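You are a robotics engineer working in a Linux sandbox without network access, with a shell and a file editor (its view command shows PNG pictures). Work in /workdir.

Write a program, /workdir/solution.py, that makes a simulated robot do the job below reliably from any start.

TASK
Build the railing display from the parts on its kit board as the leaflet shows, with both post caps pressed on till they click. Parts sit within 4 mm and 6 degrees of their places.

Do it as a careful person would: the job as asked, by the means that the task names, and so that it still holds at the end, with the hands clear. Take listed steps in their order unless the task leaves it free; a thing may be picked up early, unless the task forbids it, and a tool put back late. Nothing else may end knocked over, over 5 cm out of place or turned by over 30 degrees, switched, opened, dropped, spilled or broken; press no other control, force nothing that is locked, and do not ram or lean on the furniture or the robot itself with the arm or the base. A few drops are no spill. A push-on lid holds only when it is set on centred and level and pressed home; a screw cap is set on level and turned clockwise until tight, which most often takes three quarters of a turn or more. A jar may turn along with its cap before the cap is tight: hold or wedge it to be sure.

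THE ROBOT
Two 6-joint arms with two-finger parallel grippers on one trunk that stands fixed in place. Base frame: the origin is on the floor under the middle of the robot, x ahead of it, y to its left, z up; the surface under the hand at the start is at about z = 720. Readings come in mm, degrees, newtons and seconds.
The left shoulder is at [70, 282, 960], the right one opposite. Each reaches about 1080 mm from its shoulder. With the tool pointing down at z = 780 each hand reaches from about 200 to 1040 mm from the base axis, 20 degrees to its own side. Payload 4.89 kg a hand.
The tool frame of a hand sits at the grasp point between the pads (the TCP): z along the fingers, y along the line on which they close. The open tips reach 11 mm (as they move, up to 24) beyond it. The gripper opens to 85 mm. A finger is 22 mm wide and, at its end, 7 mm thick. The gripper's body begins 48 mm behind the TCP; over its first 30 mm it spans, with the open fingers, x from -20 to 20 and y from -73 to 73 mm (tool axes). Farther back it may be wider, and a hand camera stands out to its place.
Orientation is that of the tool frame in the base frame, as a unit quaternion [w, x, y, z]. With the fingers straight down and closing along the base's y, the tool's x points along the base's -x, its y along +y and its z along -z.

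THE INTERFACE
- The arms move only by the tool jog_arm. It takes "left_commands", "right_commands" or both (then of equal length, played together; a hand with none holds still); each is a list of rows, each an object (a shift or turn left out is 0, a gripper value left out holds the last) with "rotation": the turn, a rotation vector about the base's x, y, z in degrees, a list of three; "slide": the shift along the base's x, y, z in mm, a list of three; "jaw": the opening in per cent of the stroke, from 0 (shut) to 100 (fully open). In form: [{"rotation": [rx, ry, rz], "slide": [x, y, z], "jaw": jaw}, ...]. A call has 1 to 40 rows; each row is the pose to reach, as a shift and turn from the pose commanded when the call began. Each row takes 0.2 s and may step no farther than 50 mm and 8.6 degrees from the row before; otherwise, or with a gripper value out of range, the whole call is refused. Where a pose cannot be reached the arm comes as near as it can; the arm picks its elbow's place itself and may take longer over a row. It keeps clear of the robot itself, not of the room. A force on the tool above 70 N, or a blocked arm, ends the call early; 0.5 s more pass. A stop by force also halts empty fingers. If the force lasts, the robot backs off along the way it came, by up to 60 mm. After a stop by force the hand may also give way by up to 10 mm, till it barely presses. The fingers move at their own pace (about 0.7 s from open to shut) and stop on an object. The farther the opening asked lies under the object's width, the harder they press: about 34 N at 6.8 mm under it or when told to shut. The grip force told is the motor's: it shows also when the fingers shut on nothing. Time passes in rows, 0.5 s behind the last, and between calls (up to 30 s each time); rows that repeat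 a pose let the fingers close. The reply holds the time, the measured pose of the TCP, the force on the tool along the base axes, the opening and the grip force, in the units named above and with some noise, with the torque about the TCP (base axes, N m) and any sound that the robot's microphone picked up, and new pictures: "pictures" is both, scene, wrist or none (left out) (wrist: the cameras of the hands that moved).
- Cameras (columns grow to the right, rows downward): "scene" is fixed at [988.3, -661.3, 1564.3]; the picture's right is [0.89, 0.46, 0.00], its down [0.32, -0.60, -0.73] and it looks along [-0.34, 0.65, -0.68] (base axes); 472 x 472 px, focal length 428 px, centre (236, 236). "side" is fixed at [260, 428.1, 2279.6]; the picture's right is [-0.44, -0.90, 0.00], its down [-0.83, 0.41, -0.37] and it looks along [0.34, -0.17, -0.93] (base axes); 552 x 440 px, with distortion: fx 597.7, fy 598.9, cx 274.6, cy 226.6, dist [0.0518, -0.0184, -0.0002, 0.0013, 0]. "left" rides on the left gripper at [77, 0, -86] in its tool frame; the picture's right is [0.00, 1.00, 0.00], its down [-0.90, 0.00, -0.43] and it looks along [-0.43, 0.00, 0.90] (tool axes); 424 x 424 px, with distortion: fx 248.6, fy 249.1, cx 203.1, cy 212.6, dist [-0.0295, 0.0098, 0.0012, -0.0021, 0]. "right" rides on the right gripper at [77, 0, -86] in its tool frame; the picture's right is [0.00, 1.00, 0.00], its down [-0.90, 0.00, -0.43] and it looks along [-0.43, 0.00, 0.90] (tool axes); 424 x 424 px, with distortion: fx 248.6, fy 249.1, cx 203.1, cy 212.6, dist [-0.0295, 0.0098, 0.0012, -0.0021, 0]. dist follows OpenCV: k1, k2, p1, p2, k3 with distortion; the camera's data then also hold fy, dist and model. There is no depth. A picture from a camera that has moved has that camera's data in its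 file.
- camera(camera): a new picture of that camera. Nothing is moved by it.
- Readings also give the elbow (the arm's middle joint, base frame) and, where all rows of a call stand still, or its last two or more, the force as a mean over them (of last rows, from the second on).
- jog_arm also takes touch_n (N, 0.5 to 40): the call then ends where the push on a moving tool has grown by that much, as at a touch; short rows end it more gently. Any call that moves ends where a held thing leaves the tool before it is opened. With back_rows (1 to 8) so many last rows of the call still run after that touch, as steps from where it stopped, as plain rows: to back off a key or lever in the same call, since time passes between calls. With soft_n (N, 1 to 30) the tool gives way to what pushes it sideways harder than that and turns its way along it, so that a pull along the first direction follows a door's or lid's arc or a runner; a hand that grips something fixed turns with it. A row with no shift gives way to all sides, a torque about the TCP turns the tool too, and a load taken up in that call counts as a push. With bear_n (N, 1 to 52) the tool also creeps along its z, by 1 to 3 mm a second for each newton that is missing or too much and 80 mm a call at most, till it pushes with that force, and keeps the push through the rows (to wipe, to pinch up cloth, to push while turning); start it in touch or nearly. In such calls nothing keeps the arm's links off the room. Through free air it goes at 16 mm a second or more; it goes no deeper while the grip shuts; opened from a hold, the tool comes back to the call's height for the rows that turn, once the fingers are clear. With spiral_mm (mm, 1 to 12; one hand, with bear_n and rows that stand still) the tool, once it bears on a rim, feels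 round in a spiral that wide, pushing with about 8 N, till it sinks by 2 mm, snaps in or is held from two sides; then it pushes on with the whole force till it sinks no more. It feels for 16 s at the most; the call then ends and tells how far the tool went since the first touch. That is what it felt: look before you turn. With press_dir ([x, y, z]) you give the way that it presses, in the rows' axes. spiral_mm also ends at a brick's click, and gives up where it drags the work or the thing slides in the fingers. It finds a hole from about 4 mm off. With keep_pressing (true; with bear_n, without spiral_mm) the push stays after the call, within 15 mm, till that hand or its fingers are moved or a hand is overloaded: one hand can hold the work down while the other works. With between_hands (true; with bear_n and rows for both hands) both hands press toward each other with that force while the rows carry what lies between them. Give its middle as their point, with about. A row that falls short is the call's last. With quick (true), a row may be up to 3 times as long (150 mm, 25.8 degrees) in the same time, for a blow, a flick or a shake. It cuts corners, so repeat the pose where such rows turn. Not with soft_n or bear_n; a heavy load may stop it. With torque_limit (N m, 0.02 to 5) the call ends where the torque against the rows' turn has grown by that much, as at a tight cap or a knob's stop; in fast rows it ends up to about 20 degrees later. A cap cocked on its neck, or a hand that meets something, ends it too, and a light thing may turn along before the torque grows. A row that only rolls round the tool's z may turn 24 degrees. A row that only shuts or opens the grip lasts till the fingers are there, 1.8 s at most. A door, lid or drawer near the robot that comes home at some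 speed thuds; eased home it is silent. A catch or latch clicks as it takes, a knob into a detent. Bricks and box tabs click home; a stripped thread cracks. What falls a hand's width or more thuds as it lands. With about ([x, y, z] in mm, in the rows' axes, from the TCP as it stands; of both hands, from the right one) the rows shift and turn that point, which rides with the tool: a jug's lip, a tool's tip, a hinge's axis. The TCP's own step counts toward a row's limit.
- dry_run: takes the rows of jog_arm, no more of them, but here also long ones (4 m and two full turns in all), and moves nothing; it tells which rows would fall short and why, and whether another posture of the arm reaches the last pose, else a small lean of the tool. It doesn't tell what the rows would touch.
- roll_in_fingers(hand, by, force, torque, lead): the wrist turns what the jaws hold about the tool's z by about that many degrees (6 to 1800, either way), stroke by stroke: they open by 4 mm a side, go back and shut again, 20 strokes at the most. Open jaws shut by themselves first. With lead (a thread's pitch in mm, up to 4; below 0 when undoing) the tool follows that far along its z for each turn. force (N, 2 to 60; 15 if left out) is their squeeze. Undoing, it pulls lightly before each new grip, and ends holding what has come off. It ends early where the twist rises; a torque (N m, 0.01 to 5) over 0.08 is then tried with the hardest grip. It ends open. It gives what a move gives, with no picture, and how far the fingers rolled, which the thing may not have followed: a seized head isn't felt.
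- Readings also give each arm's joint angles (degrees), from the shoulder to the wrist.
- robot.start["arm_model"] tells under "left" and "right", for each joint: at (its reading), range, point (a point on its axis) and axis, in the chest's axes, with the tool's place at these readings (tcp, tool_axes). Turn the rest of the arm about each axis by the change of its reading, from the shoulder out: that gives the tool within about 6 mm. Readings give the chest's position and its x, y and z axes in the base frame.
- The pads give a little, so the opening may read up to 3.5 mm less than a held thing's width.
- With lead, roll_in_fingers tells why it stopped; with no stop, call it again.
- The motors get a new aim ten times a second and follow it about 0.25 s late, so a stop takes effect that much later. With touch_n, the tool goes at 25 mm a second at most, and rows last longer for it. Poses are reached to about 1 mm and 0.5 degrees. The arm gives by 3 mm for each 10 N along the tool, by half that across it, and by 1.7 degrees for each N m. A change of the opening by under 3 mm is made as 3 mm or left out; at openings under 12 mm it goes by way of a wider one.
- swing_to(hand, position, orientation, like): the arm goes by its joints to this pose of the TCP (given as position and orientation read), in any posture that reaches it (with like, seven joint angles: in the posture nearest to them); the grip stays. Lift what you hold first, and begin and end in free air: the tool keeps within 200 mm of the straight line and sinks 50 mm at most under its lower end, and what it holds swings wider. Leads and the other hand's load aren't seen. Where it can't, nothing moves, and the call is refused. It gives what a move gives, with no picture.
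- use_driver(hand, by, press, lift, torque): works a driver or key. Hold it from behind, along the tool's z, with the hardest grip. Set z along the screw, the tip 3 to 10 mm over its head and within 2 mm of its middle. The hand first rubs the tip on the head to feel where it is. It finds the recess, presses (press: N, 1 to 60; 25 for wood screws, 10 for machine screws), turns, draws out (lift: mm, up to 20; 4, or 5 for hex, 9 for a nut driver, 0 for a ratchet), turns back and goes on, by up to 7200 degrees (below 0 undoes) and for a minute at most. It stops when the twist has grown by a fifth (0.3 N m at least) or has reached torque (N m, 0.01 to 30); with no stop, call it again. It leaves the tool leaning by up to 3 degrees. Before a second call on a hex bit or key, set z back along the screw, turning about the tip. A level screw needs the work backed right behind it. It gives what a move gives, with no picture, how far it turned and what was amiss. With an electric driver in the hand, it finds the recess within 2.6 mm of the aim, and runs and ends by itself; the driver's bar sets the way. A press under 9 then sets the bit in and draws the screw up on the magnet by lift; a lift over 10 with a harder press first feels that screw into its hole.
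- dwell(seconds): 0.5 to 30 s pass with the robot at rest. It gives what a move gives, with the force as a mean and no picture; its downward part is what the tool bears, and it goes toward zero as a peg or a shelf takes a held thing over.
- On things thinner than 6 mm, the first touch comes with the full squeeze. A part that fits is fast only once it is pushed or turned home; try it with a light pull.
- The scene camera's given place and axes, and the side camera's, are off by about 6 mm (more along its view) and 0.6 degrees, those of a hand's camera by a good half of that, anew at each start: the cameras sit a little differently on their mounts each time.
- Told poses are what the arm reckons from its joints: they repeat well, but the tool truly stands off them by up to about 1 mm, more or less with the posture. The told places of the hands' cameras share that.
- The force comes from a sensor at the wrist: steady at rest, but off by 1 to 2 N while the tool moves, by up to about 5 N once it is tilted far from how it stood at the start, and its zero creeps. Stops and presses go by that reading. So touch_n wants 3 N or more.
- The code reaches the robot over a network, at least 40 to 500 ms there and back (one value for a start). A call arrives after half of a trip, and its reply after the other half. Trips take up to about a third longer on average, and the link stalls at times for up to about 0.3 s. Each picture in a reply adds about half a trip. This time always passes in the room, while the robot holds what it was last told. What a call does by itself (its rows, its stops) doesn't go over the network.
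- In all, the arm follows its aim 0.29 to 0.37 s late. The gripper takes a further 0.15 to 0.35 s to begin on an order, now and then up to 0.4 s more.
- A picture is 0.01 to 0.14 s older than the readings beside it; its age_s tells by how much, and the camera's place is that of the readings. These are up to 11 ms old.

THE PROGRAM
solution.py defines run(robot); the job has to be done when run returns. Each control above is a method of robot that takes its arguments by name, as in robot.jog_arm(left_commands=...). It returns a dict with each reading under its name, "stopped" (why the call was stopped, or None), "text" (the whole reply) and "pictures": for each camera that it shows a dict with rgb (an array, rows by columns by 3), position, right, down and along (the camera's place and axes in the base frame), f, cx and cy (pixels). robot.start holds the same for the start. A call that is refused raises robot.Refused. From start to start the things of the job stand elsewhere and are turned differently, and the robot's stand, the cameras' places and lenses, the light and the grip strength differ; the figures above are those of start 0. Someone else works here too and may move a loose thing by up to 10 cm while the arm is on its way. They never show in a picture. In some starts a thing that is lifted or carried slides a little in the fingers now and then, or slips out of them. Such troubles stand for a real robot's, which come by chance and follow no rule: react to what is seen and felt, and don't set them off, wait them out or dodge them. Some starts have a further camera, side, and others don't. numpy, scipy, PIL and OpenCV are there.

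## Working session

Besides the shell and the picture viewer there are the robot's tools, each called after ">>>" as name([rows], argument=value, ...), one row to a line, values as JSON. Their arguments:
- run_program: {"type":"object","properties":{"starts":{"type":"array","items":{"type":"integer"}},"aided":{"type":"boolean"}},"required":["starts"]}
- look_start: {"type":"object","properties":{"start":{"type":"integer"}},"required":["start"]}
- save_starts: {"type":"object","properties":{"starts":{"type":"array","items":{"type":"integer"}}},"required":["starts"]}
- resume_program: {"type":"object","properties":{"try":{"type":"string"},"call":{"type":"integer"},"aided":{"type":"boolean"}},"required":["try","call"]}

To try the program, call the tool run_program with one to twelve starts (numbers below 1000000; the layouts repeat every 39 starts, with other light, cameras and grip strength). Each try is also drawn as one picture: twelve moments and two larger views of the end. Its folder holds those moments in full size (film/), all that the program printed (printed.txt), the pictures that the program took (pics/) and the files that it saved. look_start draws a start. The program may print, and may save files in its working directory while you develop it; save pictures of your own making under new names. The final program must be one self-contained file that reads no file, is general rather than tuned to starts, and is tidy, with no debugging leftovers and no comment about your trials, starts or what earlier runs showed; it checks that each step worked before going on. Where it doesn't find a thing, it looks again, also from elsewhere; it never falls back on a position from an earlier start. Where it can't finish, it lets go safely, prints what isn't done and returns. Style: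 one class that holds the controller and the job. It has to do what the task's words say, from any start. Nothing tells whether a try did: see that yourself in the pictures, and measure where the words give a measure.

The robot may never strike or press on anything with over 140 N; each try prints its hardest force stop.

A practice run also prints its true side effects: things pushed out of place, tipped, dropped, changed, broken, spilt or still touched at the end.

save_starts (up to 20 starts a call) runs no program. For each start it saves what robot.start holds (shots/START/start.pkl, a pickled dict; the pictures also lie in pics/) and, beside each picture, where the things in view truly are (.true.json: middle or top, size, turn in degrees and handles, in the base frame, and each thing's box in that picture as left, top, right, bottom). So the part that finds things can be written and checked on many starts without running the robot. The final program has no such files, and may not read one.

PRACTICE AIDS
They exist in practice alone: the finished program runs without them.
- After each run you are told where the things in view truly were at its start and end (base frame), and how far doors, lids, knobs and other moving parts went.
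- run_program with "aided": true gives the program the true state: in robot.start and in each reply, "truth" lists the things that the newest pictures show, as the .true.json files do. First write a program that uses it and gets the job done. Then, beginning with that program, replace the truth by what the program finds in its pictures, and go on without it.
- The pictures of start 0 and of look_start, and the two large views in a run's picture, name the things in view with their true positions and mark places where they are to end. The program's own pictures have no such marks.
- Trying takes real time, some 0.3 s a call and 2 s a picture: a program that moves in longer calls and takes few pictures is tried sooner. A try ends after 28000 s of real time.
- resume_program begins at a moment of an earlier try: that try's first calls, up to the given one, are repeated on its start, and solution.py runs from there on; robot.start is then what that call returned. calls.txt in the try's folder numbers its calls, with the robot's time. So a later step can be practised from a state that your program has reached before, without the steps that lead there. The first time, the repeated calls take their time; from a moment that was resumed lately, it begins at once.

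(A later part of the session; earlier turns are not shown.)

```bash
cd /workdir && cat src/e_plan.py
```

```text
from d_search import *  # BUILD


# ---------------------------------------------------------------------------- planning

# The room that fingers, finger links, palm, camera, wrist and arm links must have.
CLOSE_MARGINS = np.array([1.8] * 2 + [3] * 4 + [4, 4, 6, 6, 8] + [12] * 5)
TRAVEL_MARGINS = np.array([14] * 11 + [18] * 5)
BACK_OFF, FINGER_PLAY = 70.0, 12.0

# Where the pads may lie on a part: the half length and the height range of the pinched faces,
# then the places along them and up them at which the pads are tried.
ALONG_RAILS = (-100, -70, -35, 0, 35, 70, 100)
GRIP_FACES = {
    "collar": (37, (0, 18), (-27, -14, 0, 14, 27), (10, 14, 17)),
    "sleeve": (28, (0, 220), (-14, 0, 14), (14, 80, 110, 140, 200, 208)),
    "support": (3, (0, 45), (-4, 0, 4), (10, 16, 22, 29, 35)),
    "bottom rail": (140, (0, 30), ALONG_RAILS, (15, 20, 24)),
    "guide rail": (140, (0, 22), ALONG_RAILS, (13, 17, 23)),
    "baluster": (3, (0, 146), (-4, 0, 4), (2, 5, 8, 30, 73, 116, 138, 141, 144)),
    "hand rail": (119, (0, 23), ALONG_RAILS, (13, 17, 23)),
    "cap": (30, (10, 20.5), (-14, 0, 14), (12, 15, 18))}


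def jaw_widths(model):
    """A part's width between the pads, and the opening with which the fingers pass it."""
    return model.size[1], min(model.size[1] + FINGER_PLAY, STROKE)


@lru_cache(maxsize=None)
def grasps_of(name):
    """Poses of the tool in a part's axes, each with its cost and the middle and spread of its contact."""
    model = MODELS[name]
    half, (low, high), alongs, heights = GRIP_FACES[name]
    tip = fingertip(model.size[1])
    pad = np.array([(x, 0, tip - z) for x in range(-10, 11, 2) for z in range(1, 37, 2)], float)
    rows = []
    for along, height, pitch, roll in product(alongs, heights, range(0, 360, 15), (0, 180)):
        frame = pose((along, 0, height), rot("y", pitch) @ DOWN @ rot("z", roll)) @ pose((0, 0, 9 - tip))
        contact = apply(frame, pad)
        contact = contact[(np.abs(contact[:, 0]) < half) & (contact[:, 2] > low) & (contact[:, 2] < high)]
        if len(contact) >= (14 if half < 5 else 28):
            spread = np.sqrt(contact.var(0).sum())
            for side in pose(turn=rot("z", [0, 90] if model is SLEEVE else [0])):
                rows.append((side @ frame, apply(side, contact.mean(0)), spread, 8 / spread + abs(along) / (2 * half + 30)))
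    frames, contacts, spreads, costs = map(np.array, zip(*rows))
    gripper = gripper_solids(*jaw_widths(model))
    gripper[:2, 13] -= 0.6
    margins = np.r_[0, 0, CLOSE_MARGINS[2:11]]
    fits = np.all([(gaps(placed(frames @ pose((0, 0, -back)), gripper), model.solids) > margins).all(1)
                   for back in (0, 20, 45)], 0)
    return Record(frames=frames[fits], contacts=contacts[fits], spreads=spreads[fits], costs=costs[fits])


def clearance(hand, tools, gripper, obstacles, margins):
    """By how much the arm keeps its margins at each pose of the tool."""
    bodies = np.concatenate([placed(tools, gripper), link_solids(hand, solve_arm(hand, tools)[0])], 1)
    return (gaps(bodies, obstacles, margins.max() + 8) - margins).min(1)


def way_costs(hand, model, frames, way, obstacles, slack):
    """What it costs the arm to move a part along a way; the fingers shut or open at its first pose."""
    narrow, wide = jaw_widths(model)
    stops = [way[0], *(frame for start, end in zip(way, way[1:]) for frame in straight(start, end, 35))]
    checks = [(stop, 0, (narrow, narrow)) for stop in stops[:0:-1]]
    checks = [(way[0], 0, (narrow, wide)), *checks, *((way[0], share * BACK_OFF, (wide, wide)) for share in (0.3, 1))]
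    first, room = solve_arm(hand, way[0] @ frames)
    alive = np.nonzero(room > -4 * slack)[0]
    for stop, back, _ in checks[1:]:
        joints, more = solve_arm(hand, stop @ frames[alive] @ pose((0, 0, -back)))
        room[alive] = np.where(np.abs(joints - first[alive]).max(1) < 90, np.minimum(room[alive], more), -90)
        alive = alive[room[alive] > -4 * slack]
    spare = np.full(len(frames), 8.0)
    for stop, back, openings in checks:
        tools = stop @ frames[alive] @ pose((0, 0, -back))
        spare[alive] = np.minimum(spare[alive], clearance(hand, tools, gripper_solids(*openings), obstacles, CLOSE_MARGINS))
        alive = alive[spare[alive] > -slack]
    costs = np.full(len(frames), np.inf)
    costs[alive] = (2 / (1.5 + spare[alive]) + 8 / (4 + np.maximum(room[alive], 0))
                    + 0.4 * (1 + frames[alive, :3, 2] @ way[0][2, :3]))
    return costs


def grasp_costs(hand, model, grasps, ways, obstacles, flips=False, slack=0.0):
    """For each grasp the least cost over the ways and the part's equal turns, with that way and turn.

    A part is stood on its head only where flips are allowed, and then unwillingly.
    """
    twins = model.symmetry[(model.symmetry[:, 2, 2] > 0) | flips]
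    frames = (twins[:, None] @ grasps.frames).reshape(-1, 4, 4)
    arms = np.einsum("tij,nj->tni", twins[:, :3, :3], model.middle - grasps.contacts).reshape(-1, 3)
    costs = []
    for way in ways:
        sag = np.abs(np.sum(np.cross(arms, way[0][2, :3]) * frames[:, :3, 1], 1)).reshape(len(twins), -1)
        costs.append(way_costs(hand, model, frames, way, obstacles, slack).reshape(len(twins), -1)
                     + sag * model.size.max() / (2500 * grasps.spreads) + 1.5 * (twins[:, 2, 2:3] < 0)
                     + 0.04 * way[0][2, 3] - 0.04 * min(other[0][2, 3] for other in ways))
    costs = np.concatenate(costs)
    way, twin = np.divmod(costs.argmin(0), len(twins))
    return Record(costs=costs.min(0), way=way, twin=twins[twin])


def lifted(frame):
    """The way straight up from a pose."""
    return np.array([frame, pose(45 * UP) @ frame])


def way_out(thing, obstacles):
    """The way straight up from where a part is, far enough to free it from what is round it."""
    frames = pose(np.outer((45, 85, 125, 165), UP)) @ thing.pose
    free = gaps(placed(frames, thing.shape.solids), obstacles, 10).min(1) > 5
    return np.array([thing.pose, frames[free.argmax()]])


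def stages(model, site, obstacles):
    """Poses in which a part can wait on flat ground within reach: the freest in each stretch of the table."""
    stands = [np.eye(3)]
    if model is SLEEVE:
        stands += [rot("x", 180), rot("x", 90), rot("x", -90), rot("y", -90)]
    elif model is BALUSTER:
        stands = [rot("x", 90)]
    grid = flat_grid((-200, -540), (100, 540))[::3, ::4].reshape(-1, 3)
    tall, frames = obstacles[bounds(obstacles)[1][:, 2] > site[2, 3] + 1], []
    for stand in stands:
        for heading in rot("z", np.arange(0, 360 / min(len(model.symmetry), 4) if stand[2, 2] > 0.5 else 360, 30)):
            stance = resting(model, heading @ stand, 0)
            box = grid[:, None] + 1.1 * np.concatenate([corners(model, stance, share) for share in (0, 1)])
            levels = ground_level(box)
            flat = (np.ptp(levels, axis=1) == 0) & (box[..., 0] > TABLE_LOW[0] + 15).all(1)
            spots = grid[flat] + levels[flat, :1] * UP
            body = placed(site @ pose(spots) @ stance, model.solids)
            room = gaps(body, tall, 60).min(1)
            risk = exposure(site, apply(site, spots + apply(stance, model.middle)))
            merits = np.where(room > 16, room - 2 * risk - 0.1 * spots[:, 0] - 0.02 * np.abs(spots[:, 1]), -np.inf)
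            stretch = np.digitize(spots[:, 1], (-220, 220))
            for number in np.unique(stretch[merits > -np.inf]):
                frames.append(site @ pose(spots[np.where(stretch == number, merits, -np.inf).argmax()]) @ stance)
    return frames


def slides(thing, site, obstacles):
    """Shifts by which a part can be slid over the ground without meeting anything or nearing the table's edge."""
    shifts = np.concatenate([length * rot("z", np.arange(0, 360, 30))[:, :, 0] for length in (30, 60, 100, 150)])
    room = gaps(placed(pose(np.linspace(shifts / 4, shifts, 6) + 4 * UP) @ thing.pose, thing.shape.solids), obstacles)
    ends = apply(inverse(site), middle_of(thing) + shifts)[:, :2]
    return shifts[(room.min((0, 2)) > 0) & ((ends > TABLE_LOW + 35) & (ends < TABLE_HIGH - 35)).all(1)]


def joint_path(hand, start, end, step=25.0):
    """Joint angles on the straight way between two postures, about step mm of the tool apart."""
    coarse = tool_pose(hand, np.linspace(start, end, 9))
    length = norm(np.diff(coarse[:, :3, 3], axis=0), axis=1).sum() + 2.0 * np.abs(end - start)[3:].max()
    return np.linspace(start, end, int(length / step) + 2)


def eased_rows(hand, start, end):
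    """Tool poses between two postures, slow at both ends and within the limits of a row."""
    for count in range(2, 400):
        share = np.linspace(0, 1, count + 1)
        tools = tool_pose(hand, start + np.outer(share - 0.11 * np.sin(2 * np.pi * share), end - start))
        turn = Rotation.from_matrix(tools[1:, :3, :3] @ np.swapaxes(tools[:-1, :3, :3], 1, 2)).magnitude()
        if norm(np.diff(tools[:, :3, 3], axis=0), axis=1).max() < 42 and np.degrees(turn.max()) < 7.6:
            break
    return tools[1:]


def detours(hand, start, end):
    """Postures through which a way may lead: above its ends, low between them, and drawn back toward the shoulder."""
    tools = tool_pose(hand, np.linspace(start, end, 6))
    backed = tools[[0, -1]] @ pose((0, 0, -90))
    tools[:, :3, 3] = np.linspace(tools[0, :3, 3], tools[-1, :3, 3], 6)
    level = tools.copy()
    level[:, 2, 3] = tools[:, 2, 3].min()
    tools = np.concatenate([level, tools[[tools[:, 2, 3].argmax()]]])
    home = unit((np.diag(MIRROR[hand])[:3] * SHOULDER - tools[:, :3, 3]) * (1, 1, 0))
    shifted = [pose(up * UP + back * home) @ tools for up, back in product((25, 80, 145, 215, 280), (0, 90, 200))]
    postures, room = solve_arm(hand, np.concatenate(shifted + [backed]))
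    return postures[room > 0]


def exposure(site, places):
    """How much harm a fall from these places could do: it grows with the height and toward the table's edges."""
    x, y, height = apply(inverse(site), places).T
    inside = np.minimum(x - TABLE_LOW[0], TABLE_HIGH[1] - np.abs(y))
    return 1 + np.abs(height) / 60 + 30 * np.exp(-np.maximum(inside, -20) / (20 + 0.4 * np.abs(height)))


def plan_travel(hand, start, end, gripper, groups, site):
    """Postures that lead from start to end clear of several groups of obstacles, or None.

    The gripper's solids may be followed by those of its load, which is then kept low and over
    the table.  Next to both ends, where the arm may have less room, the room only has to grow.
    The best way through a net of postures is checked leg by leg; blocked legs are struck out,
    and the net grows as needed.
    """
    margins = np.r_[TRAVEL_MARGINS[:11], np.full(len(gripper) - 11, 12), TRAVEL_MARGINS[11:]]

    def room_at(joints):
        tools = tool_pose(hand, joints)
        bodies = np.concatenate([placed(tools, gripper), link_solids(hand, joints)], 1)
        return tools[:, :3, 3], np.hstack([gaps(bodies, group, margins.max()) - margins for group in groups])

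    ends, end_room = room_at(np.array([start, end]))

    def clear(joints):
        places, room = room_at(joints)
        growth = np.interp(norm(places - ends[:, None], axis=2), (0, 30, 90, 1090), (0, 3, 8, 158))
        needed = (end_room[:, None] - 1 + growth[..., None]).min(0)
        return (room >= np.minimum(needed, 0) - 1e-6).all(1)

    random, checked = np.random.default_rng(0), {}
    nodes, more = np.array([start, end]), detours(hand, start, end)
    for spread in (8, 15, 25, 25):
        nodes = np.concatenate([nodes, more[clear(more)]])
        steps = np.abs(nodes[:, None] - nodes) * (1, 1, 1, 0.6, 0.6, 0.4)
        lengths = norm(steps, axis=2) ** 1.1 + 15
        if len(gripper) > 11:
            harm = exposure(site, unpack(placed(tool_pose(hand, nodes), gripper[11:]))[1].mean(1))
            lengths = (lengths - 10) * (harm + harm[:, None])
        for _ in range(400):
            for leg in [leg for leg, free in checked.items() if not free]:
                lengths[leg] = lengths[leg[::-1]] = 0
            before, route = dijkstra(lengths, indices=1, return_predecessors=True)[1], [0]
            while route[-1] > 1 or route == [0]:
                route.append(before[route[-1]])
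            if route[-1] < 0:
                break
            for leg in map(tuple, np.sort(list(zip(route, route[1:])))):
                if leg not in checked:
                    checked[leg] = clear(joint_path(hand, *nodes[list(leg)], 12)).all()
                if not checked[leg]:
                    break
            else:
                return nodes[route]
        pairs = nodes[random.integers(len(nodes), size=(2, 60))]
        more = pairs[0] + (pairs[1] - pairs[0]) * random.random((60, 1)) ** 3 + random.normal(0, spread, (60, 6))
        more = more[joint_room(more) > 0]
    return None


def tool_turns(pitches):
    return np.array([rot("z", heading) @ rot("y", -pitch) @ DOWN for heading in range(0, 360, 15) for pitch in pitches])


def fingertip_poses(point):
    """Tool poses in which the lowest part of the shut fingers rests on the point."""
    turn = tool_turns(range(-45, 46, 15))
    tips = np.outer(-9 * np.sign(turn[:, 2, 0].round(3)), (1, 0, 0)) + fingertip(0) * UP
    return pose(point - np.einsum("nij,nj->ni", turn, tips), turn)


def viewpoints(target, distances):
    """Tool poses whose camera has the target well in view, with the cameras' places."""
    turn = tool_turns(range(-90, 61, 15))
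    ray = turn @ rot("y", 11 - CAMERA_SLANT)[:, 2]
    eyes = np.concatenate([target - distance * ray for distance in distances])
    turn = np.tile(turn, (len(distances), 1, 1))
    return pose(eyes - turn @ CAMERA_PLACE, turn), eyes


# ---------------------------------------------------------------------------- the leaflet


def building_steps():
    """The steps in their order.

    Each has the part's place in site axes, ways to it from the last pose backward (as forward
    shift, rise and turn), points on earlier parts that it has to meet, the force with which it
    is lowered and, for a sleeve, the collar that it goes into.
    """
    steps = []

    def add(model, place, turn, ways, meets=(), push=9.0, inside=None):
        goal = pose(place, rot("z", turn))
        steps.append(Record(shape=model, goal=goal, ways=ways, meets=meets, push=push, inside=inside, thing=None))
        return steps[-1]

    sides = (POST_Y, -POST_Y)
    collars = [add(COLLAR, (0, y, PLATE), 0, [[(0, rise, 0), (0, rise + 6, 0), (0, 120, 0)] for rise in (0, 3)], push=5.0) for y in sides]
    sleeves = [add(SLEEVE, (0, y, PLATE), -90 * np.sign(y), [[(0, 0, 0), (0, 118, 0)]], inside=collar)
               for y, collar in zip(sides, collars)]
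    add(SUPPORT, (0, 0, PLATE), 0, [[(0, 0, 0), (0, 24, 0)]])
    rails = []
    for model, z in ((BOTTOM_RAIL, 73), (GUIDE_RAIL, 203)):
        swings = [[(0, 0, 0), (0, 22, 0), (0, 22, turn), (-110, 35, turn)] for turn in (24, -24)]
        rails.append(add(model, (0, 0, z), 90, swings, [(sleeve, (37, 0, z - PLATE), 1) for sleeve in sleeves]))
    for y in HOLES[::-1]:
        add(BALUSTER, (0, y, 78), 0, [[(0, rise, 0), (0, 154, 0)] for rise in (14, 18, 22)], [(rail, (y, 0, 22), 1) for rail in rails], 6.0)
    add(HAND_RAIL, (0, 0, 213), 90, [[(0, 0, 0), (0, 31, 0)]],
        [(sleeve, (28, 0, 215), (0, 1, 0)) for sleeve in sleeves] + [(rails[1], (x, 0, 22), (1, 0, 1)) for x in (119, -119)])
    for y, sleeve in zip(sides, sleeves):
        add(CAP, (0, y, 238), 0, [[(0, 6, 0), (0, 20, 0)]], [(sleeve, corner, 1) for corner in ring(25, 25, 220)], 5.0)
    return steps


def seat(step, site):
    """Where a step's part belongs, given where the parts that it meets have come to sit."""
    goal = site @ step.goal
    slopes, misses = [np.diag([0.01] * 3 + [0.05] * 3)], [np.zeros(6)]
    for earlier, point, weight in filter(lambda meeting: meeting[0].thing, step.meets):
        planned = apply(site @ earlier.goal, point)
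        weight = np.broadcast_to(weight, 3)
        slopes.append(weight[:, None] * np.c_[np.eye(3), np.radians(np.cross(planned - goal[:3, 3], np.eye(3)))])
        misses.append(weight * (apply(earlier.thing.pose, point) - planned))
    return nudge(goal, np.linalg.lstsq(np.vstack(slopes), np.concatenate(misses), rcond=None)[0], goal[:3, 3])


def way_poses(step, site, way):
    goal = seat(step, site)
    return np.array([nudge(goal, np.r_[site[:3, 0] * ahead + goal[:3, 2] * rise, turn * UP], goal[:3, 3])
                     for ahead, rise, turn in way])


def misfit(thing, goal):
    """How far a part's edges are from where they belong, given that its equal turns don't count."""
    points = thing.shape.points
    return min(norm(apply(twin, points) - apply(goal, points), axis=1).max() for twin in thing.pose @ thing.shape.symmetry)


def corners(model, frame, share=1.0):
    """The corners of a part's box at a share of its height."""
    return apply(frame, ring(*model.size[:2] / 2, share * model.size[2]))
```

```bash
cd /workdir && sed -n 1,400p src/f_job.py
```

```text
from e_plan import *  # BUILD


# ---------------------------------------------------------------------------- the job

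PARKED = {"left": pose((520, 450, 1100), DOWN), "right": pose((480, -400, 1150), DOWN)}
# Where the hands look from: the TCP in site axes, its heading and its forward pitch.
SURVEY = {"left": [(-90, -100, 340, -35, 15), (-140, 130, 340, 0, 0), (-70, 170, 330, 45, 20), (-10, 390, 330, 70, 0),
                   (-130, 480, 330, 0, 0), (-50, 510, 320, -70, 5)],
          "right": [(-140, -480, 380, 0, 0), (-90, -400, 380, -70, 5), (-60, -530, 380, 75, 0), (10, -420, 360, 10, 20),
                    (-130, -230, 350, 0, 5), (-40, -170, 350, 20, 30)]}
# Standard deviations of a part's pose: held fast or slid in the fingers (tool axes), and where it was last seen.
HELD, SLID = np.array([1, 0.8, 1, 0.5, 0.7, 0.5]), np.array([6, 0.8, 6, 0.6, 7, 0.6])
AS_SEEN, AS_SEEN_FLAT = np.array([2, 2, 2, 1.5, 1.5, 2]), np.array([2, 2, 0.4, 0.1, 0.1, 2])
SETBACKS, ROUNDS, EXCHANGE_COST = 8, 100, 3.0
SEATED, IN_PLACE, FAR_OFF, ARM_GAP, HOVER, SAG = 6.0, 4.5, 50.0, 22.0, 25.0, 25.0


class Setback(Exception):
    """Something didn't go as planned; the step may be tried again."""


class RailingBuilder:
    """Drives the arms and the cameras through the steps of the leaflet."""

    def __init__(self, robot):
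        self.robot, self.reading = robot, robot.start
        self.mounts = {camera: Record(pose=np.eye(4)) for camera in (*HANDS, "scene")}
        self.pine = dict.fromkeys(self.mounts, PINE_TINT)
        self.steps, self.base, self.things = building_steps(), None, []
        self.load, self.grip = dict.fromkeys(HANDS), dict.fromkeys(HANDS)
        self.lost, self.setbacks, self.clicked, self.doubts = [], 0, False, []
        self.random = np.random.default_rng(0)

    # ------------------------------------------------------------------------ where things are

    @property
    def site(self):
        return self.base.pose

    def tool(self, hand):
        w, x, y, z = self.reading[hand + "_orientation"]
        return pose(self.reading[hand + "_position"], Rotation.from_quat([x, y, z, w]).as_matrix())

    def joints(self, hand):
        return np.delete(self.reading[hand + "_joint angles"], 2)

    def opening(self, hand):
        return float(np.clip(self.reading[hand + "_grip_width"], 0, STROKE))

    def gripper(self, hand):
        return gripper_solids(self.opening(hand), self.opening(hand))

    def arm(self, hand):
        return np.concatenate([placed(self.tool(hand), self.gripper(hand)), link_solids(hand, self.joints(hand))])

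    def others(self, *excepted):
        """The base, and after it all parts but the given ones."""
        return [self.base] + [thing for thing in self.things if not any(thing is other for other in excepted)]

    def scenery(self, *excepted):
        return np.concatenate([placed(self.site, ROOM), solids_of(self.others(*excepted))])

    def other_arm(self, hand):
        return padded(self.arm(OTHER[hand]), ARM_GAP)

    def below(self, height):
        """The space in front of the robot up to a height over the board, as an obstacle."""
        return placed(self.site, block((-400, -2000, -700), (2000, 2000, height))[None])

    def obstacles(self, hand):
        return np.concatenate([self.scenery(self.load[hand]), self.other_arm(hand)])

    def loose(self, model=None):
        return [thing for thing in self.things
                if not thing.seated and not thing.holder and (model is None or thing.shape is model)]

    def missing(self):
        names = [LEAFLET.name] + [step.shape.name for step in self.steps]
        for thing in self.things:
            names.remove(thing.shape.name)
        return [MODELS[name] for name in names]

    def lacks(self, model):
        return any(other is model for other in self.missing())

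    def forget(self, thing):
        self.things = self.others(thing)[1:]
        self.lost.append(thing)

    def due(self, model=None):
        """The first step that is still to do, of all or of those for one kind of part."""
        return next((step for step in self.steps if not step.thing and (model is None or step.shape is model)), None)

    def to_come(self, step=None):
        """The solids of the parts that are still to be put in, up to a step."""
        earlier = takewhile(lambda other: other is not step, self.steps)
        return solids_of([make_thing(other.shape, self.site @ other.goal) for other in earlier if not other.thing])

    def busy_hand(self):
        return next((hand for hand in HANDS if self.load[hand]), None)

    # ------------------------------------------------------------------------ moving

    def jog(self, hand, rows, **options):
        """One call of the arm; afterwards the load is where the hand is, unless it has been lost."""
        try:
            self.reading = self.robot.jog_arm(**{hand + "_commands": rows}, **options)
        except self.robot.Refused as refusal:
            raise Setback(f"a move was refused: {refusal}") from refusal
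        self.clicked |= any(word in str(self.reading.get("heard")) for word in ("snap", "click"))
        thing = self.load[hand]
        if thing:
            thing.pose = self.tool(hand) @ self.grip[hand]
            if self.opening(hand) < thing.shape.size[1] - 6:
                self.load[hand] = None
                self.forget(thing)
                raise Setback(f"the {thing.shape.name} slipped out of the fingers")
        return self.reading["stopped"]

    def play(self, hand, tools, **options):
        """Takes the tool through the poses and tells why it stopped short, if it did."""
        for first in range(0, len(tools), 40):
            twists = [twist_between(self.tool(hand), tool).tolist() for tool in tools[first:first + 40]]
            stopped = self.jog(hand, [{"slide": twist[:3], "rotation": twist[3:]} for twist in twists], **options)
            if stopped:
                return stopped
        return None

    def slide(self, hand, tool, step=20, **options):
        return self.play(hand, straight(self.tool(hand), tool, step), **options)

    def set_jaw(self, hand, opening):
        self.jog(hand, [{"jaw": 100 * opening / STROKE}])

    def route(self, hand, tool, more=np.zeros((0, 16))):
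        """Postures that lead a hand with its load to a pose, or None; the load has room to slide down in the fingers."""
        joints, room = solve_arm(hand, tool)
        body = self.gripper(hand)
        if room < -8 or clearance(hand, tool[None], body, self.other_arm(hand), CLOSE_MARGINS)[0] < 0:
            return None
        if self.load[hand]:
            grips = pose(np.outer((0, -SAG), self.tool(hand)[2, :3])) @ self.grip[hand]
            body = np.concatenate([body, *placed(grips, self.load[hand].shape.solids)])
        groups = [self.scenery(self.load[hand]), self.other_arm(hand), self.below(36), more]
        return plan_travel(hand, self.joints(hand), joints, body, groups, self.site)

    def follow(self, hand, route):
        if route is None:
            raise Setback(f"there is no clear way for the {hand} hand")
        rows = np.concatenate([eased_rows(hand, start, end) for start, end in zip(route, route[1:])])
        stopped = self.play(hand, rows)
        if not stopped and norm(twist_between(self.tool(hand), rows[-1])) > 2.5:
            stopped = self.slide(hand, rows[-1])
        if stopped or norm(twist_between(self.tool(hand), rows[-1])) > 5:
            raise Setback(f"the {hand} hand fell short: {stopped}")

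    def travel(self, hand, tool):
        """Takes a hand to a pose; if the other one bars the way, that one is parked first."""
        route = self.route(hand, tool)
        if route is None:
            self.follow(OTHER[hand], self.route(OTHER[hand], PARKED[OTHER[hand]]))
            route = self.route(hand, tool)
        self.follow(hand, route)

    def park(self, hand):
        if norm(twist_between(self.tool(hand), PARKED[hand])) > 10:
            self.travel(hand, PARKED[hand])

    # ------------------------------------------------------------------------ looking

    def view(self, camera, picture=None):
        """A new picture, ready for fitting."""
        picture = picture or self.robot.camera(camera=camera)["pictures"][camera]
        robot = np.concatenate([self.arm(hand)[:8 if hand == camera else None] for hand in HANDS])
        view = make_view(picture, camera, self.mounts[camera], robot)
        if self.base:
            balance(view, self.site, solids_of(self.others(), "shade"), self.pine[camera])
            self.pine[camera] = view.pine
        return view

    def look_at(self, hand, points, distance, apart, more=np.zeros((0, 16))):
        """Moves a free hand to where its camera sees the points, and not along the directions in apart."""
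        target = points.mean(0)
        tools, eyes = viewpoints(target, distance + np.array([0, 50, 100, 160, 240]))
        joints, room = solve_arm(hand, tools)
        tools, eyes, joints = tools[room > 5], eyes[room > 5], joints[room > 5]
        obstacles = np.concatenate([self.obstacles(hand), more])
        free = clearance(hand, tools, self.gripper(hand), obstacles, TRAVEL_MARGINS + 6) > 0
        tools, eyes, joints = tools[free], eyes[free], joints[free]
        screens = np.concatenate([solids_of(self.others(), "shade"), placed(self.site, ROOM), self.arm(OTHER[hand])])
        rays = unit(target - eyes)
        crossing = (tools[:, 1, 3] - self.tool(OTHER[hand])[1, 3]) * MIRROR[hand][1, 1]
        costs = (3 * np.mean([hidden(eyes, point, screens) for point in points], 0) + norm(eyes - target, axis=1) / 250
                 + np.abs(joints - self.joints(hand)).max(1) / 250 + np.abs(angle_between(rays, -UP) - 40) / 60
                 + sum(np.maximum(rays @ unit(ray), 0) ** 4 for ray in apart) + np.maximum(crossing, 0) / 200)
        for best in costs.argsort()[:4]:
            route = self.route(hand, tools[best], more)
            if route is not None:
                self.follow(hand, route)
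                return self.view(hand)
        return None

    def find_base(self):
        """Finds the base in the first pictures or, failing that, with the hands held out elsewhere."""
        views = [self.view(camera, self.robot.start["pictures"].get(camera)) for camera in self.mounts]
        for place in ((640, 230, 1130), (640, 430, 1130), (560, 60, 1150), None):
            base = search_base(views)
            if base.support > 0.55:
                self.base = base
                return
            if place:
                self.slide("left", pose(place, DOWN), 30)
                views = [self.view(camera) for camera in self.mounts]
        raise Setback("the display's base is nowhere to be seen")

    def survey(self, shift=(0, 0, 0), turn=0):
        """Pictures of the whole table from both hands, which stay above all that may stand on it."""
        views = []
        for hand in HANDS:
            self.park(OTHER[hand])
            self.set_jaw(hand, STROKE)
            for *place, heading, pitch in SURVEY[hand]:
                tool = self.site @ pose(np.add(place, shift), rot("z", heading + turn) @ rot("y", -pitch) @ DOWN)
                homeward = unit((np.diag(MIRROR[hand])[:3] * SHOULDER - tool[:3, 3]) * (1, 1, 0))
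                tools = pose(np.outer(np.arange(0, 400, 10), homeward)) @ tool
                free = clearance(hand, tools, self.gripper(hand), self.obstacles(hand), TRAVEL_MARGINS + 15) > 0
                tool = tools[(free & (solve_arm(hand, tools)[1] > 6)).argmax()]
                route = self.route(hand, tool, self.below(245))
                if route is not None:
                    self.follow(hand, route)
                    views.append(self.view(hand))
        return views

    def calibrate(self, views, reaches):
        """Fits the base, the parts and the cameras' mounts together."""
        unknowns = [free_pose(self.base, RESTING)]
        unknowns[0].start = pose((0, 0, TABLE_Z + BOARD_THICKNESS - self.site[2, 3])) @ self.site
        unknowns += [free_pose(thing, LOOSE) for thing in self.things]
        errors = [unknown(self.mounts[hand], "pose", MOUNT_ERROR, (0, 0, 0)) for hand in HANDS]
        errors += [unknown(view, "drift", ARM_ERROR, view.told[:3, 3]) for view in views]
        for error in errors:
            error.start = np.eye(4)
        fit(views, self.others(), unknowns + errors, [], reaches)

    def take_stock(self):
        """Finds the base and every part, and calibrates the hand cameras on them."""
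        self.find_base()
        views = self.survey()
        self.calibrate(views, COARSE_TO_FINE)
        self.search(views)
        self.calibrate(views, FINE)
        if self.missing():
            self.find_missing()

    def search(self, views, lost=None, **stretch):
        """Adds to the known parts those missing ones that the pictures show.

        Balusters are looked for in their rack first, and a lost part under where it last was.
        """
        if self.lacks(LEAFLET):
            self.things += search_leaflet(views, self.site, self.others())
        for y in HOLES:
            if self.lacks(BALUSTER):
                frame = self.site @ pose((*RACK_MIDDLE + (0, y), 0))
                thing = best_fit(views, BALUSTER, [frame], self.others(), np.array([3, 3, 0.5, 2, 2, 1]))
                if merit(thing) > 0.55 and thing.seen > 40 and clash(thing, self.site, self.things) < 30:
                    self.things.append(thing)
        if lost and self.lacks(lost.shape):
            thing = best_fit(views, lost.shape, pose(np.outer(np.arange(12, -160, -12), UP)) @ lost.pose, self.others())
            if merit(thing) > 0.62 and thing.seen > 40 and clash(thing, self.site, self.others()) < 30:
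                self.things.append(thing)
        self.things += search([model for model in self.missing() if model is not LEAFLET],
                              views, self.site, self.others(), **stretch)

    def search_round(self, lost):
        """Looks from three sides at the stretch of the table where a part was lost."""
        spot = np.clip(apply(inverse(self.site), middle_of(lost))[:2], TABLE_LOW + 40, TABLE_HIGH - 40)
        points = apply(self.site, circle(90, 30, spot, 8))
        hand = "left" if spot[1] > -200 else "right"
        self.park(OTHER[hand])
        self.set_jaw(hand, STROKE)
        views = []
        for _ in range(3):
            views += filter(None, [self.look_at(hand, points, 370, [view.told[:3, 2] for view in views], self.below(230))])
        if views:
            self.review(views)
            self.search(views, lost, low=np.maximum(spot - 220, TABLE_LOW - 20), high=np.minimum(spot + 220, TABLE_HIGH))

    def search_table(self):
        """Checks the known parts and looks for the missing ones all over the table, from new places."""
        views = self.survey(self.random.uniform((-35, -45, 0), (35, 45, 20)), self.random.uniform(-30, 30))
        self.review(views)
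        self.search(views)

    def find_missing(self):
        """Looks for parts where they were lost, and then everywhere."""
        for _ in range(3):
            if self.lost and self.missing():
                self.search_round(self.lost.pop(0))
        for _ in range(2):
            if self.missing():
                self.search_table()
        self.lost = []

    def review(self, views, wanted=None):
        """Fits the loose parts anew and strikes off those that have left; a wanted part must show clearly."""
        for thing in self.loose():
            sigma = AS_SEEN_FLAT if np.abs(thing.pose[2, :3]).max() > np.cos(np.radians(0.6)) else AS_SEEN
            check = best_fit(views, thing.shape, [thing.pose], self.others(thing), sigma, (6, 4, 3, 2))
            if check.seen > 50 and merit(check) < 0.55:
                shifted = best_fit(views, thing.shape, [thing.pose], self.others(thing), LOOSE / 2)
                check = shifted if merit(shifted) > max(merit(check) + 0.15, 0.6) else check
            least_seen, least_merit = (25, TRUSTED) if thing is wanted and not self.setbacks else (50, 0.3)
            if check.seen > least_seen and merit(check) < least_merit:
                self.forget(thing)
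            elif check.seen > 50 and merit(check) > TRUSTED:
                thing.pose = check.pose

    def measure(self, views, thing, belief):
        """Fits a part together with the seated ones, so that errors of the arms and cameras cancel."""
        near = [other for other in self.others(thing)[1:] if other.seated]
        unknowns = [belief] + [free_pose(other, NEARLY) for other in near]
        unknowns += [unknown(view, "drift", ARM_ERROR, view.told[:3, 3]) for view in views]
        fit(views, [thing, self.base, *near], unknowns, self.others(thing, *near)[1:], FINE)

    def measure_grip(self, hand, views):
        """Finds out how the load sits in the fingers; it counts as slid or turned only if that fits clearly better."""
        thing, tool = self.load[hand], self.tool(hand)
        pads = apply(tool, 8 * UP)

        def belief(item, sigma):
            return free_pose(item, sigma, tool[:3, :3], apply(inverse(item.pose), pads))

        def fitted(frame, sigma):
            rival = make_thing(thing.shape, frame)
            fit(views, [rival], [belief(rival, sigma)], self.others(thing))
            return rival

        downward = unit(tool[2, 1] * tool[:3, 1] - UP)
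        held = fitted(thing.pose, HELD)
        slid = likeliest([fitted(pose(depth * downward) @ thing.pose, SLID) for depth in range(0, 36, 7)], lead=1)
        if merit(slid) < 0.55:
            slips = [(x, 0, z, 0, turn, 0) for x, z, turn in product((-9, 0, 9), (-9, 0, 9, 18), range(-36, 37, 12))]
            slips += [(x, 0, 0, 0, 0, 0) for x in range(-108, 109, 12) if abs(x) < thing.shape.size[0] / 2]
            slid = likeliest([slid] + [fitted(tool @ nudge(self.grip[hand], np.array(slip, float), 8 * UP), SLID)
                                       for slip in slips])
        best = slid if merit(slid) > merit(held) + 0.08 else held
        if thing.shape is SLEEVE:
            turned = [fitted(frame, HELD) for frame in best.pose @ look_alikes(SLEEVE)[1:]]
            best = likeliest([best] + [rival for rival in turned if rival.seen > 100 and merit(rival) > 0.58], lead=4)
        if merit(best) > 0.35:
            thing.pose = best.pose
            self.measure(views, thing, belief(thing, HELD))
            self.grip[hand] = inverse(tool) @ thing.pose

    # ------------------------------------------------------------------------ choosing

    def ways(self, step):
        return [way_poses(step, self.site, way) for way in step.ways]

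    def leeway(self):
        """How far the margins of a plan may be cut; it grows with each setback."""
        return min(0.3 * self.setbacks, 0.9)

    def step_costs(self, step, obstacles):
        """What each grasp costs each hand as the step's part is put in."""
        grasps = grasps_of(step.shape.name)
        return np.array([grasp_costs(hand, step.shape, grasps, self.ways(step), obstacles, True, self.leeway()).costs
                         for hand in HANDS])

    def stage_values(self, thing):
        """Places where a part can wait for its step, what each costs to go on from, and what each grasp costs then."""
        model = thing.shape
        step, grasps = self.due(model), grasps_of(model.name)
        obstacles = np.concatenate([self.scenery(thing), self.to_come(step)])
        frames = stages(model, self.site, obstacles)
        onward = direct = self.step_costs(step, obstacles)
        table = np.array([[grasp_costs(hand, model, grasps, [lifted(frame)], obstacles).costs for hand in HANDS]
                          for frame in frames]).reshape(len(frames), *direct.shape)
        risks = exposure(self.site, np.reshape([apply(frame, model.middle) for frame in frames], (-1, 3)))
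        for _ in range(3):
            values = (table + grasps.costs + onward).min((1, 2)) + EXCHANGE_COST + 0.1 * risks
            staged = (table + values[:, None, None]).min(0, initial=np.inf)
            onward = np.minimum(direct, staged)
        return frames, values, staged

    def pick_costs(self, thing, hand, around):
        return grasp_costs(hand, thing.shape, grasps_of(thing.shape.name), [way_out(thing, around)], around, False, self.leeway())

    def choose_pick(self, things, step=None):
        """The part, hand and grasp that do a step most easily, or else lead to a place to set the part down."""
        model = things[0].shape
        grasps = grasps_of(model.name)
        picks = [[self.pick_costs(thing, hand, self.scenery(thing)) for hand in HANDS] for thing in things]
        costs = np.array([[pick.costs + index for index, pick in enumerate(pair)] for pair in picks])
        costs += grasps.costs + 0.15 * self.setbacks * self.random.random(len(grasps.costs))

        def cheapest(totals):
            row, index, grasp = np.unravel_index(totals.argmin(), totals.shape)
```

```bash
cd /workdir && sed -n 401,800p src/f_job.py
```

```text
            frame = picks[row][index].twin[grasp] @ grasps.frames[grasp]
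            return (things[row], HANDS[index], frame) if totals.min() < np.inf else None

        if costs.min() == np.inf:
            return None
        choice = step and cheapest(costs + self.step_costs(step, self.scenery(*things)))
        return choice or cheapest(costs + [self.stage_values(thing)[2] for thing in things])

    def is_handy(self, thing):
        """Whether a part lies clear of the display to be, and can still be taken when its turn comes."""
        if not thing.handy:
            around = np.concatenate([self.scenery(*self.loose()), self.to_come(self.due(thing.shape))])
            thing.handy = (gaps(placed(thing.pose, thing.shape.solids), self.to_come()).min() > 12
                           and any(self.pick_costs(thing, hand, around).costs.min() < np.inf for hand in HANDS))
        return thing.handy

    def next_pick(self, step):
        """What to take next: a part that must be moved early, the step's part, or one that hems that in."""
        place = placed(seat(step, self.site), step.shape.solids)
        wanted = ([thing for thing in self.loose(step.shape) if gaps(solids_of([thing]), place).min() < 3]
                  or self.loose(step.shape))
        rest = [thing for thing in self.loose() if thing.shape is not step.shape and thing.shape is not LEAFLET]
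        early = [thing for thing in rest if not self.is_handy(thing)]
        close = [thing for thing in rest if gaps(solids_of([thing]), solids_of(wanted)).min() < 35]
        for things, aim in [([thing], None) for thing in early] + [(wanted, step)] + [([thing], None) for thing in close]:
            choice = self.choose_pick(things, aim)
            if choice:
                return choice
        return None

    def rate_grip(self, hand, ways, flips=False):
        """How well the load can be taken along the ways as it is held."""
        thing, frame = self.load[hand], inverse(self.grip[hand])
        grasp = Record(frames=frame[None], contacts=frame[None, :3, 3], spreads=np.array([9.0]))
        return grasp_costs(hand, thing.shape, grasp, ways, self.scenery(thing), flips, 1.2)

    def can_carry(self, hand, way, slack=0.0):
        thing = self.load[hand]
        return way_costs(hand, thing.shape, inverse(self.grip[hand])[None], way, self.scenery(thing), slack)[0] < np.inf

    # ------------------------------------------------------------------------ handling

    def pick(self, thing, hand, grasp):
        """Takes a part, after a last look at it, and lifts it."""
        narrow, wide = jaw_widths(thing.shape)
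        back = pose((0, 0, -BACK_OFF))
        self.park(OTHER[hand])
        self.set_jaw(hand, wide)
        self.travel(hand, thing.pose @ grasp @ back)
        self.review([self.view(hand)], thing)
        if self.lost:
            raise Setback(f"the {self.lost[0].shape.name} is no longer where it was")
        tool = thing.pose @ grasp
        self.slide(hand, tool @ pose((0, 0, -BACK_OFF + 15)))
        if self.slide(hand, tool, 5, touch_n=6):
            if norm(twist_between(self.tool(hand), tool)[:3]) > 3:
                self.slide(hand, tool @ back)
                self.forget(thing)
                raise Setback(f"the fingers met something on their way to the {thing.shape.name}")
            grasp = grasp @ pose((0, 0, -3))
            self.slide(hand, thing.pose @ grasp)
        self.set_jaw(hand, 0)
        if not -4.5 < self.opening(hand) - narrow < 3:
            self.set_jaw(hand, wide)
            self.slide(hand, tool @ back)
            self.forget(thing)
            raise Setback(f"the fingers missed the {thing.shape.name}")
        self.load[hand], self.grip[hand], thing.holder = thing, inverse(grasp), hand
        self.lift(hand)
        self.measure_grip(hand, [self.view(hand)])

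    def lift(self, hand):
        """Lifts the load free; near the table's edge it is drawn inward as it rises, where there is room."""
        thing, around = self.load[hand], self.scenery(self.load[hand])
        spot = apply(inverse(self.site), middle_of(thing))[:2]
        inward = self.site[:3, :2] @ np.clip(np.clip(spot, TABLE_LOW + 110, TABLE_HIGH - 110) - spot, -50, 50)
        slant = pose(np.outer((0, 0.2, 0.5, 1), inward + 45 * UP)) @ thing.pose
        free = gaps(placed(slant[1:], thing.shape.solids), around).min() > 5 and self.can_carry(hand, slant)
        thing.way_out = way_out(thing, around)
        self.carry(hand, (slant if free else thing.way_out)[-1], 10)

    def carry(self, hand, frame, step=20, **options):
        """Moves the load straight to a pose."""
        path = straight(self.load[hand].pose, frame, step)
        return self.play(hand, path @ inverse(self.grip[hand]), **options)

    def release(self, hand):
        thing = self.load[hand]
        self.load[hand] = thing.holder = None
        self.set_jaw(hand, jaw_widths(thing.shape)[1])
        self.slide(hand, self.tool(hand) @ pose((0, 0, -BACK_OFF)), 12)

    def relabel(self, hand, twin):
        """Swaps the load's axes for an equal set, so that it has to go to the way's poses themselves."""
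        self.grip[hand] = self.grip[hand] @ inverse(twin)
        self.load[hand].pose = self.tool(hand) @ self.grip[hand]

    def set_down(self, hand):
        """Puts the load where it is best taken from later or, failing that, on any free place or back where it was."""
        thing = self.load[hand]
        self.park(OTHER[hand])
        frames, values, _ = self.stage_values(thing)
        ways = [lifted(frame) for frame in frames] + [thing.way_out]
        ratings = [self.rate_grip(hand, [pose(rise * UP) @ way for rise in (0, 5, 10)]) for way in ways]
        totals = np.r_[np.minimum(values, 100), 200] + [rating.costs[0] + 4 * rating.way[0] for rating in ratings]
        totals += self.setbacks * self.random.random(len(totals))
        if not np.isfinite(totals).any():
            raise Setback(f"there is no place to set the {thing.shape.name} down")
        frame, above = ways[totals.argmin()]
        self.relabel(hand, ratings[totals.argmin()].twin[0])
        self.travel(hand, above @ inverse(self.grip[hand]))
        self.measure_grip(hand, [self.view(hand)])
        if misfit(thing, above) > FAR_OFF:
            raise Setback(f"the {thing.shape.name} isn't held as was thought")
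        self.aim(hand, above)
        self.carry(hand, pose(-6 * UP) @ frame, 2, touch_n=4)
        if thing.pose[2, 3] - frame[2, 3] > 15:
            self.carry(hand, above)
            raise Setback(f"the {thing.shape.name} met something as it was set down")
        self.release(hand)
        thing.pose, thing.handy, thing.moves = frame, True, thing.moves + 1
        self.review([self.view(hand)], thing)
        if thing.moves > 3:
            raise Setback(f"the {thing.shape.name} keeps needing another grasp")

    def aim(self, hand, frame):
        """Corrects the load's pose till the readings show it there."""
        for _ in range(3):
            error = twist_between(self.load[hand].pose, frame)
            if norm(error[:2]) < 0.3 and abs(error[2]) < 1 and norm(error[3:]) < 0.15:
                break
            self.carry(hand, frame, 5)

    def lower(self, hand, end, push):
        """Lowers the load by touch, feeling round where it catches; tells how far above the end it stays."""
        axis = end[:3, 2]

        def height():
            return (self.load[hand].pose[:3, 3] - end[:3, 3]) @ axis

        for feel in (True, True, True, False):
            depths, length = [1.8], height() + 1.5
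            while depths[-1] < length:
                depths.append(min(depths[-1] + (4.5 if 12 < depths[-1] < length - 10 else 1.8), length))
            self.play(hand, pose(-np.outer(depths, axis)) @ self.tool(hand), touch_n=push, soft_n=3)
            if feel and height() > SEATED:
                self.jog(hand, [{}] * 3, bear_n=push, spiral_mm=3, press_dir=(-axis).tolist())
            if height() < SEATED:
                break
        return height()

    def watch(self, hand, way):
        """Brings the other hand to where its camera sees the load meet its place; tells if it got there."""
        model = self.load[hand].shape
        tools = way @ inverse(self.grip[hand])
        tools = np.concatenate([tools, tools[:1] @ pose((0, 0, -BACK_OFF))])
        swept = np.concatenate([solids.reshape(-1, 16) for solids in (
            placed(tools, self.gripper(hand)), link_solids(hand, solve_arm(hand, tools)[0]), placed(way, model.solids))])
        points = np.concatenate([corners(model, way[1], 0), corners(model, way[0], 0.5)])
        own_ray = points.mean(0) - apply(tools[1], CAMERA_PLACE)
        return self.look_at(OTHER[hand], points, 130 + 0.6 * model.size.max(), [own_ray, -own_ray], padded(swept, ARM_GAP))

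    def insert(self, hand, step, way):
        """Takes the load along its way into its place, and back out again if it doesn't go in."""
        thing, higher = self.load[hand], [*way, np.add(way[-1], (0, SAG, 0))]
        if self.can_carry(hand, way_poses(step, self.site, higher)[-2:]):
            way = higher
        self.travel(hand, way_poses(step, self.site, way)[-1] @ inverse(self.grip[hand]))
        cameras = HANDS if self.watch(hand, way_poses(step, self.site, way)) else [hand]
        passed, self.clicked = [], False
        try:
            for stop in range(len(way) - 1, 0, -1):
                if passed and self.carry(hand, way_poses(step, self.site, way)[stop], 4.5, touch_n=14):
                    raise Setback("it met something on its way in")
                self.measure_grip(hand, [self.view(camera) for camera in cameras])
                frames = way_poses(step, self.site, way)
                if misfit(thing, frames[stop]) > FAR_OFF or not self.can_carry(hand, frames[:stop + 1], 2.0):
                    raise Setback("it has shifted in the fingers")
                self.aim(hand, frames[stop])
                passed.append(self.tool(hand))
            left = self.lower(hand, frames[0], step.push)
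            if left > SEATED + self.setbacks:
                if step.inside and self.setbacks and abs(left - step.inside.shape.size[2]) < 4:
                    step.inside.thing.seated, step.inside.thing = False, None
                raise Setback(f"it stuck {left:.1f} mm above its place")
        except Setback:
            for tool in passed[::-1] if self.load[hand] else []:
                self.slide(hand, tool, 6)
            raise
        if step.shape is CAP:
            self.bear_down(hand, 24)
        self.release(hand)
        thing.pose = seat(step, self.site)
        if step.shape is CAP and not self.clicked:
            self.press(hand, thing)
        self.inspect(step, thing, [self.view(camera) for camera in cameras])

    def bear_down(self, hand, force, shift=np.zeros(3)):
        """Pushes straight down with a force, and keeps the push up through a shift."""
        shares = np.linspace(0, 1, 8 + int(norm(shift) / 6))
        self.jog(hand, [{"slide": (share * shift).tolist()} for share in shares], bear_n=force, press_dir=[0, 0, -1])

    def fingertip_plan(self, hand, thing, shift=np.zeros(3)):
        """The cost and the pose of the best way to put the shut fingers on a part and move on by a shift."""
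        low, high = bounds(solids_of([thing], "shade"))
        tops = np.c_[(low + high)[:, :2] / 2, high[:, 2]][high[:, 2] > high[:, 2].max() - 2]
        tools, fingers = np.concatenate([fingertip_poses(top) for top in tops]), gripper_solids(0, 0)
        costs = (angle_between(tools[:, :3, 2], -UP) + np.abs(solve_arm(hand, tools)[0] - self.joints(hand)).max(1) / 2
                 + 50 * (clearance(hand, tools, fingers, self.other_arm(hand), CLOSE_MARGINS) < 0))
        for offset in (0 * UP, HOVER * UP, shift):
            room = solve_arm(hand, pose(offset) @ tools)[1]
            spare = clearance(hand, pose(offset) @ tools, fingers, self.scenery(thing), CLOSE_MARGINS)
            costs += np.where(np.minimum(room, spare) > 0, 20 / (1 + np.abs(room)), np.inf)
        return costs.min(), tools[costs.argmin()]

    def touch_down(self, hand, tool):
        self.set_jaw(hand, 0)
        self.travel(hand, pose(HOVER * UP) @ tool)
        self.slide(hand, pose(-4 * UP) @ tool, 2.5, touch_n=5)

    def lift_off(self, hand):
        above = pose(HOVER * UP) @ self.tool(hand)
        for _ in range(2):      # the first move only takes the strain off the arm
            self.slide(hand, above, 8)

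    def press(self, hand, cap):
        """Presses on the middle of a cap with shut fingers till it clicks."""
        cost, tool = self.fingertip_plan(hand, cap)
        if cost == np.inf:
            raise Setback("the fingers can't get at its top")
        self.touch_down(hand, tool)
        for force in (40, 52, 52):
            self.bear_down(hand, force)
            if self.clicked:
                break
        self.lift_off(hand)
        self.set_jaw(hand, STROKE)

    def drag(self, thing):
        """Slides a part that no hand can take to where one can, with the shut fingers on its top."""
        around, plans = self.scenery(thing), []
        for shift in slides(thing, self.site, around):
            moved = make_thing(thing.shape, pose(shift) @ thing.pose)
            ease = min(self.pick_costs(moved, hand, around).costs.min() for hand in HANDS)
            for hand in HANDS if ease < np.inf else ():
                cost, tool = self.fingertip_plan(hand, thing, shift)
                plans.append((cost + 100 * ease + norm(shift) / 4 + 20 * self.random.random(), hand, tool, shift))
        cost, hand, tool, shift = min(plans, key=lambda plan: plan[0], default=[np.inf] * 4)
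        if cost == np.inf:
            raise Setback("no hand can take it where it lies")
        self.park(OTHER[hand])
        self.touch_down(hand, tool)
        self.bear_down(hand, 6, shift)
        self.lift_off(hand)
        thing.pose = pose(shift) @ thing.pose
        self.forget(thing)
        raise Setback("it had to be slid out from where it lay")

    def inspect(self, step, thing, views):
        """Counts a step as done if the pictures show its part in its place; looks from elsewhere if they don't."""
        goal = seat(step, self.site)
        for hand in (*HANDS, None):
            raised = pose(np.outer((0, 8, 16, 24), UP)) @ goal
            thing.pose = best_fit(views, step.shape, raised, self.others(thing), AS_SEEN, FINE).pose
            self.measure(views, thing, free_pose(thing, AS_SEEN))
            shown = merit(thing) > TRUSTED and thing.seen > 20
            if not hand or shown and misfit(thing, goal) < IN_PLACE:
                break
            self.set_jaw(hand, STROKE)
            views += filter(None, [self.look_at(hand, corners(step.shape, goal), 220, [view.told[:3, 2] for view in views])])
        if step.shape is CAP and self.clicked:
            thing.pose = goal
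        elif not shown:
            self.forget(thing)
            raise Setback("it isn't to be seen in its place")
        elif misfit(thing, goal) > IN_PLACE:
            raise Setback("it sits askew")
        elif step.shape is CAP and not self.setbacks:
            raise Setback("it didn't click")
        elif step.shape is CAP:
            self.doubts.append("a cap sits on its post, but was not heard to click")
        thing.seated, step.thing = True, thing

    # ------------------------------------------------------------------------ the whole job

    def advance(self, step):
        """Moves one part: into the step's place, or to where it waits for a better grasp or a later step."""
        if not self.busy_hand():
            if self.setbacks in (3, 6):
                self.search_table()
            if self.lost or self.lacks(step.shape):
                self.find_missing()
                for thing in self.loose(step.shape):
                    if step.shape is not CAP and misfit(thing, seat(step, self.site)) < IN_PLACE:
                        thing.seated, step.thing = True, thing
                        return
            if not self.loose(step.shape):
                self.setbacks += SETBACKS // 2
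                raise Setback("it is nowhere to be seen")
            choice = self.next_pick(step)
            if not choice:
                self.drag(self.random.choice(self.loose(step.shape)))
            self.pick(*choice)
        hand = self.busy_hand()
        rating = self.load[hand].shape is step.shape and self.rate_grip(hand, self.ways(step), True)
        if rating and rating.costs[0] < np.inf:
            self.relabel(hand, rating.twin[0])
            self.insert(hand, step, step.ways[rating.way[0]])
        else:
            self.set_down(hand)

    def build(self):
        """Takes the steps in their order, till all are done or one has failed too often."""
        self.take_stock()
        for _ in range(ROUNDS):
            step = self.due()
            if not step or self.setbacks >= SETBACKS:
                break
            try:
                self.advance(step)
            except Setback as trouble:
                print(f"{step.shape.name}: {trouble}; trying again")
                self.setbacks += 1
            if step.thing:
                self.setbacks = 0

    def check_display(self):
        """A last look at the whole display, for parts that have left their places since they were put in."""
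        done = [step for step in self.steps if step.thing]
        points = apply(self.site, ring(20, POST_Y, 150))
        views = []
        for hand in HANDS:
            self.park(OTHER[hand])
            views += filter(None, [self.look_at(hand, points, 400, [view.told[:3, 2] for view in views])])
        for step in done:
            check = best_fit(views, step.shape, [step.thing.pose], self.others(step.thing), AS_SEEN, FINE)
            if check.seen > 50 and (merit(check) < 0.3 or misfit(check, self.site @ step.goal) > 1.5 * IN_PLACE):
                self.doubts.append(f"a {step.shape.name} no longer shows in its place")

    def let_go(self):
        """Sets down what a hand still holds; where there is no free place, on what is below it."""
        for _ in range(3):
            with suppress(Setback):
                if self.busy_hand():
                    self.set_down(self.busy_hand())
        hand = self.busy_hand()
        if hand:
            depth = self.load[hand].pose[2, 3] - TABLE_Z + self.load[hand].shape.size.max()
            self.slide(hand, pose(-depth * UP) @ self.tool(hand), 5, touch_n=5)
            self.release(hand)

    def clear_hands(self):
        for hand in HANDS:
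            self.park(hand)

    def run(self):
        """Does the job, clears the hands away and tells what isn't done."""
        for stage in (self.build, self.let_go, self.check_display, self.clear_hands):
            try:
                stage()
            except Exception as trouble:
                print(f"{stage.__name__} was broken off: {trouble}")
            if not self.base:
                break
        left = Counter(step.shape.name for step in self.steps if not step.thing)
        undone = [f"{count} x {name} not put in" for name, count in left.items()] + self.doubts
        print("Not done: " + "; ".join(undone) if undone else "The railing display is built and both caps have clicked.")


def run(robot):
    RailingBuilder(robot).run()
```

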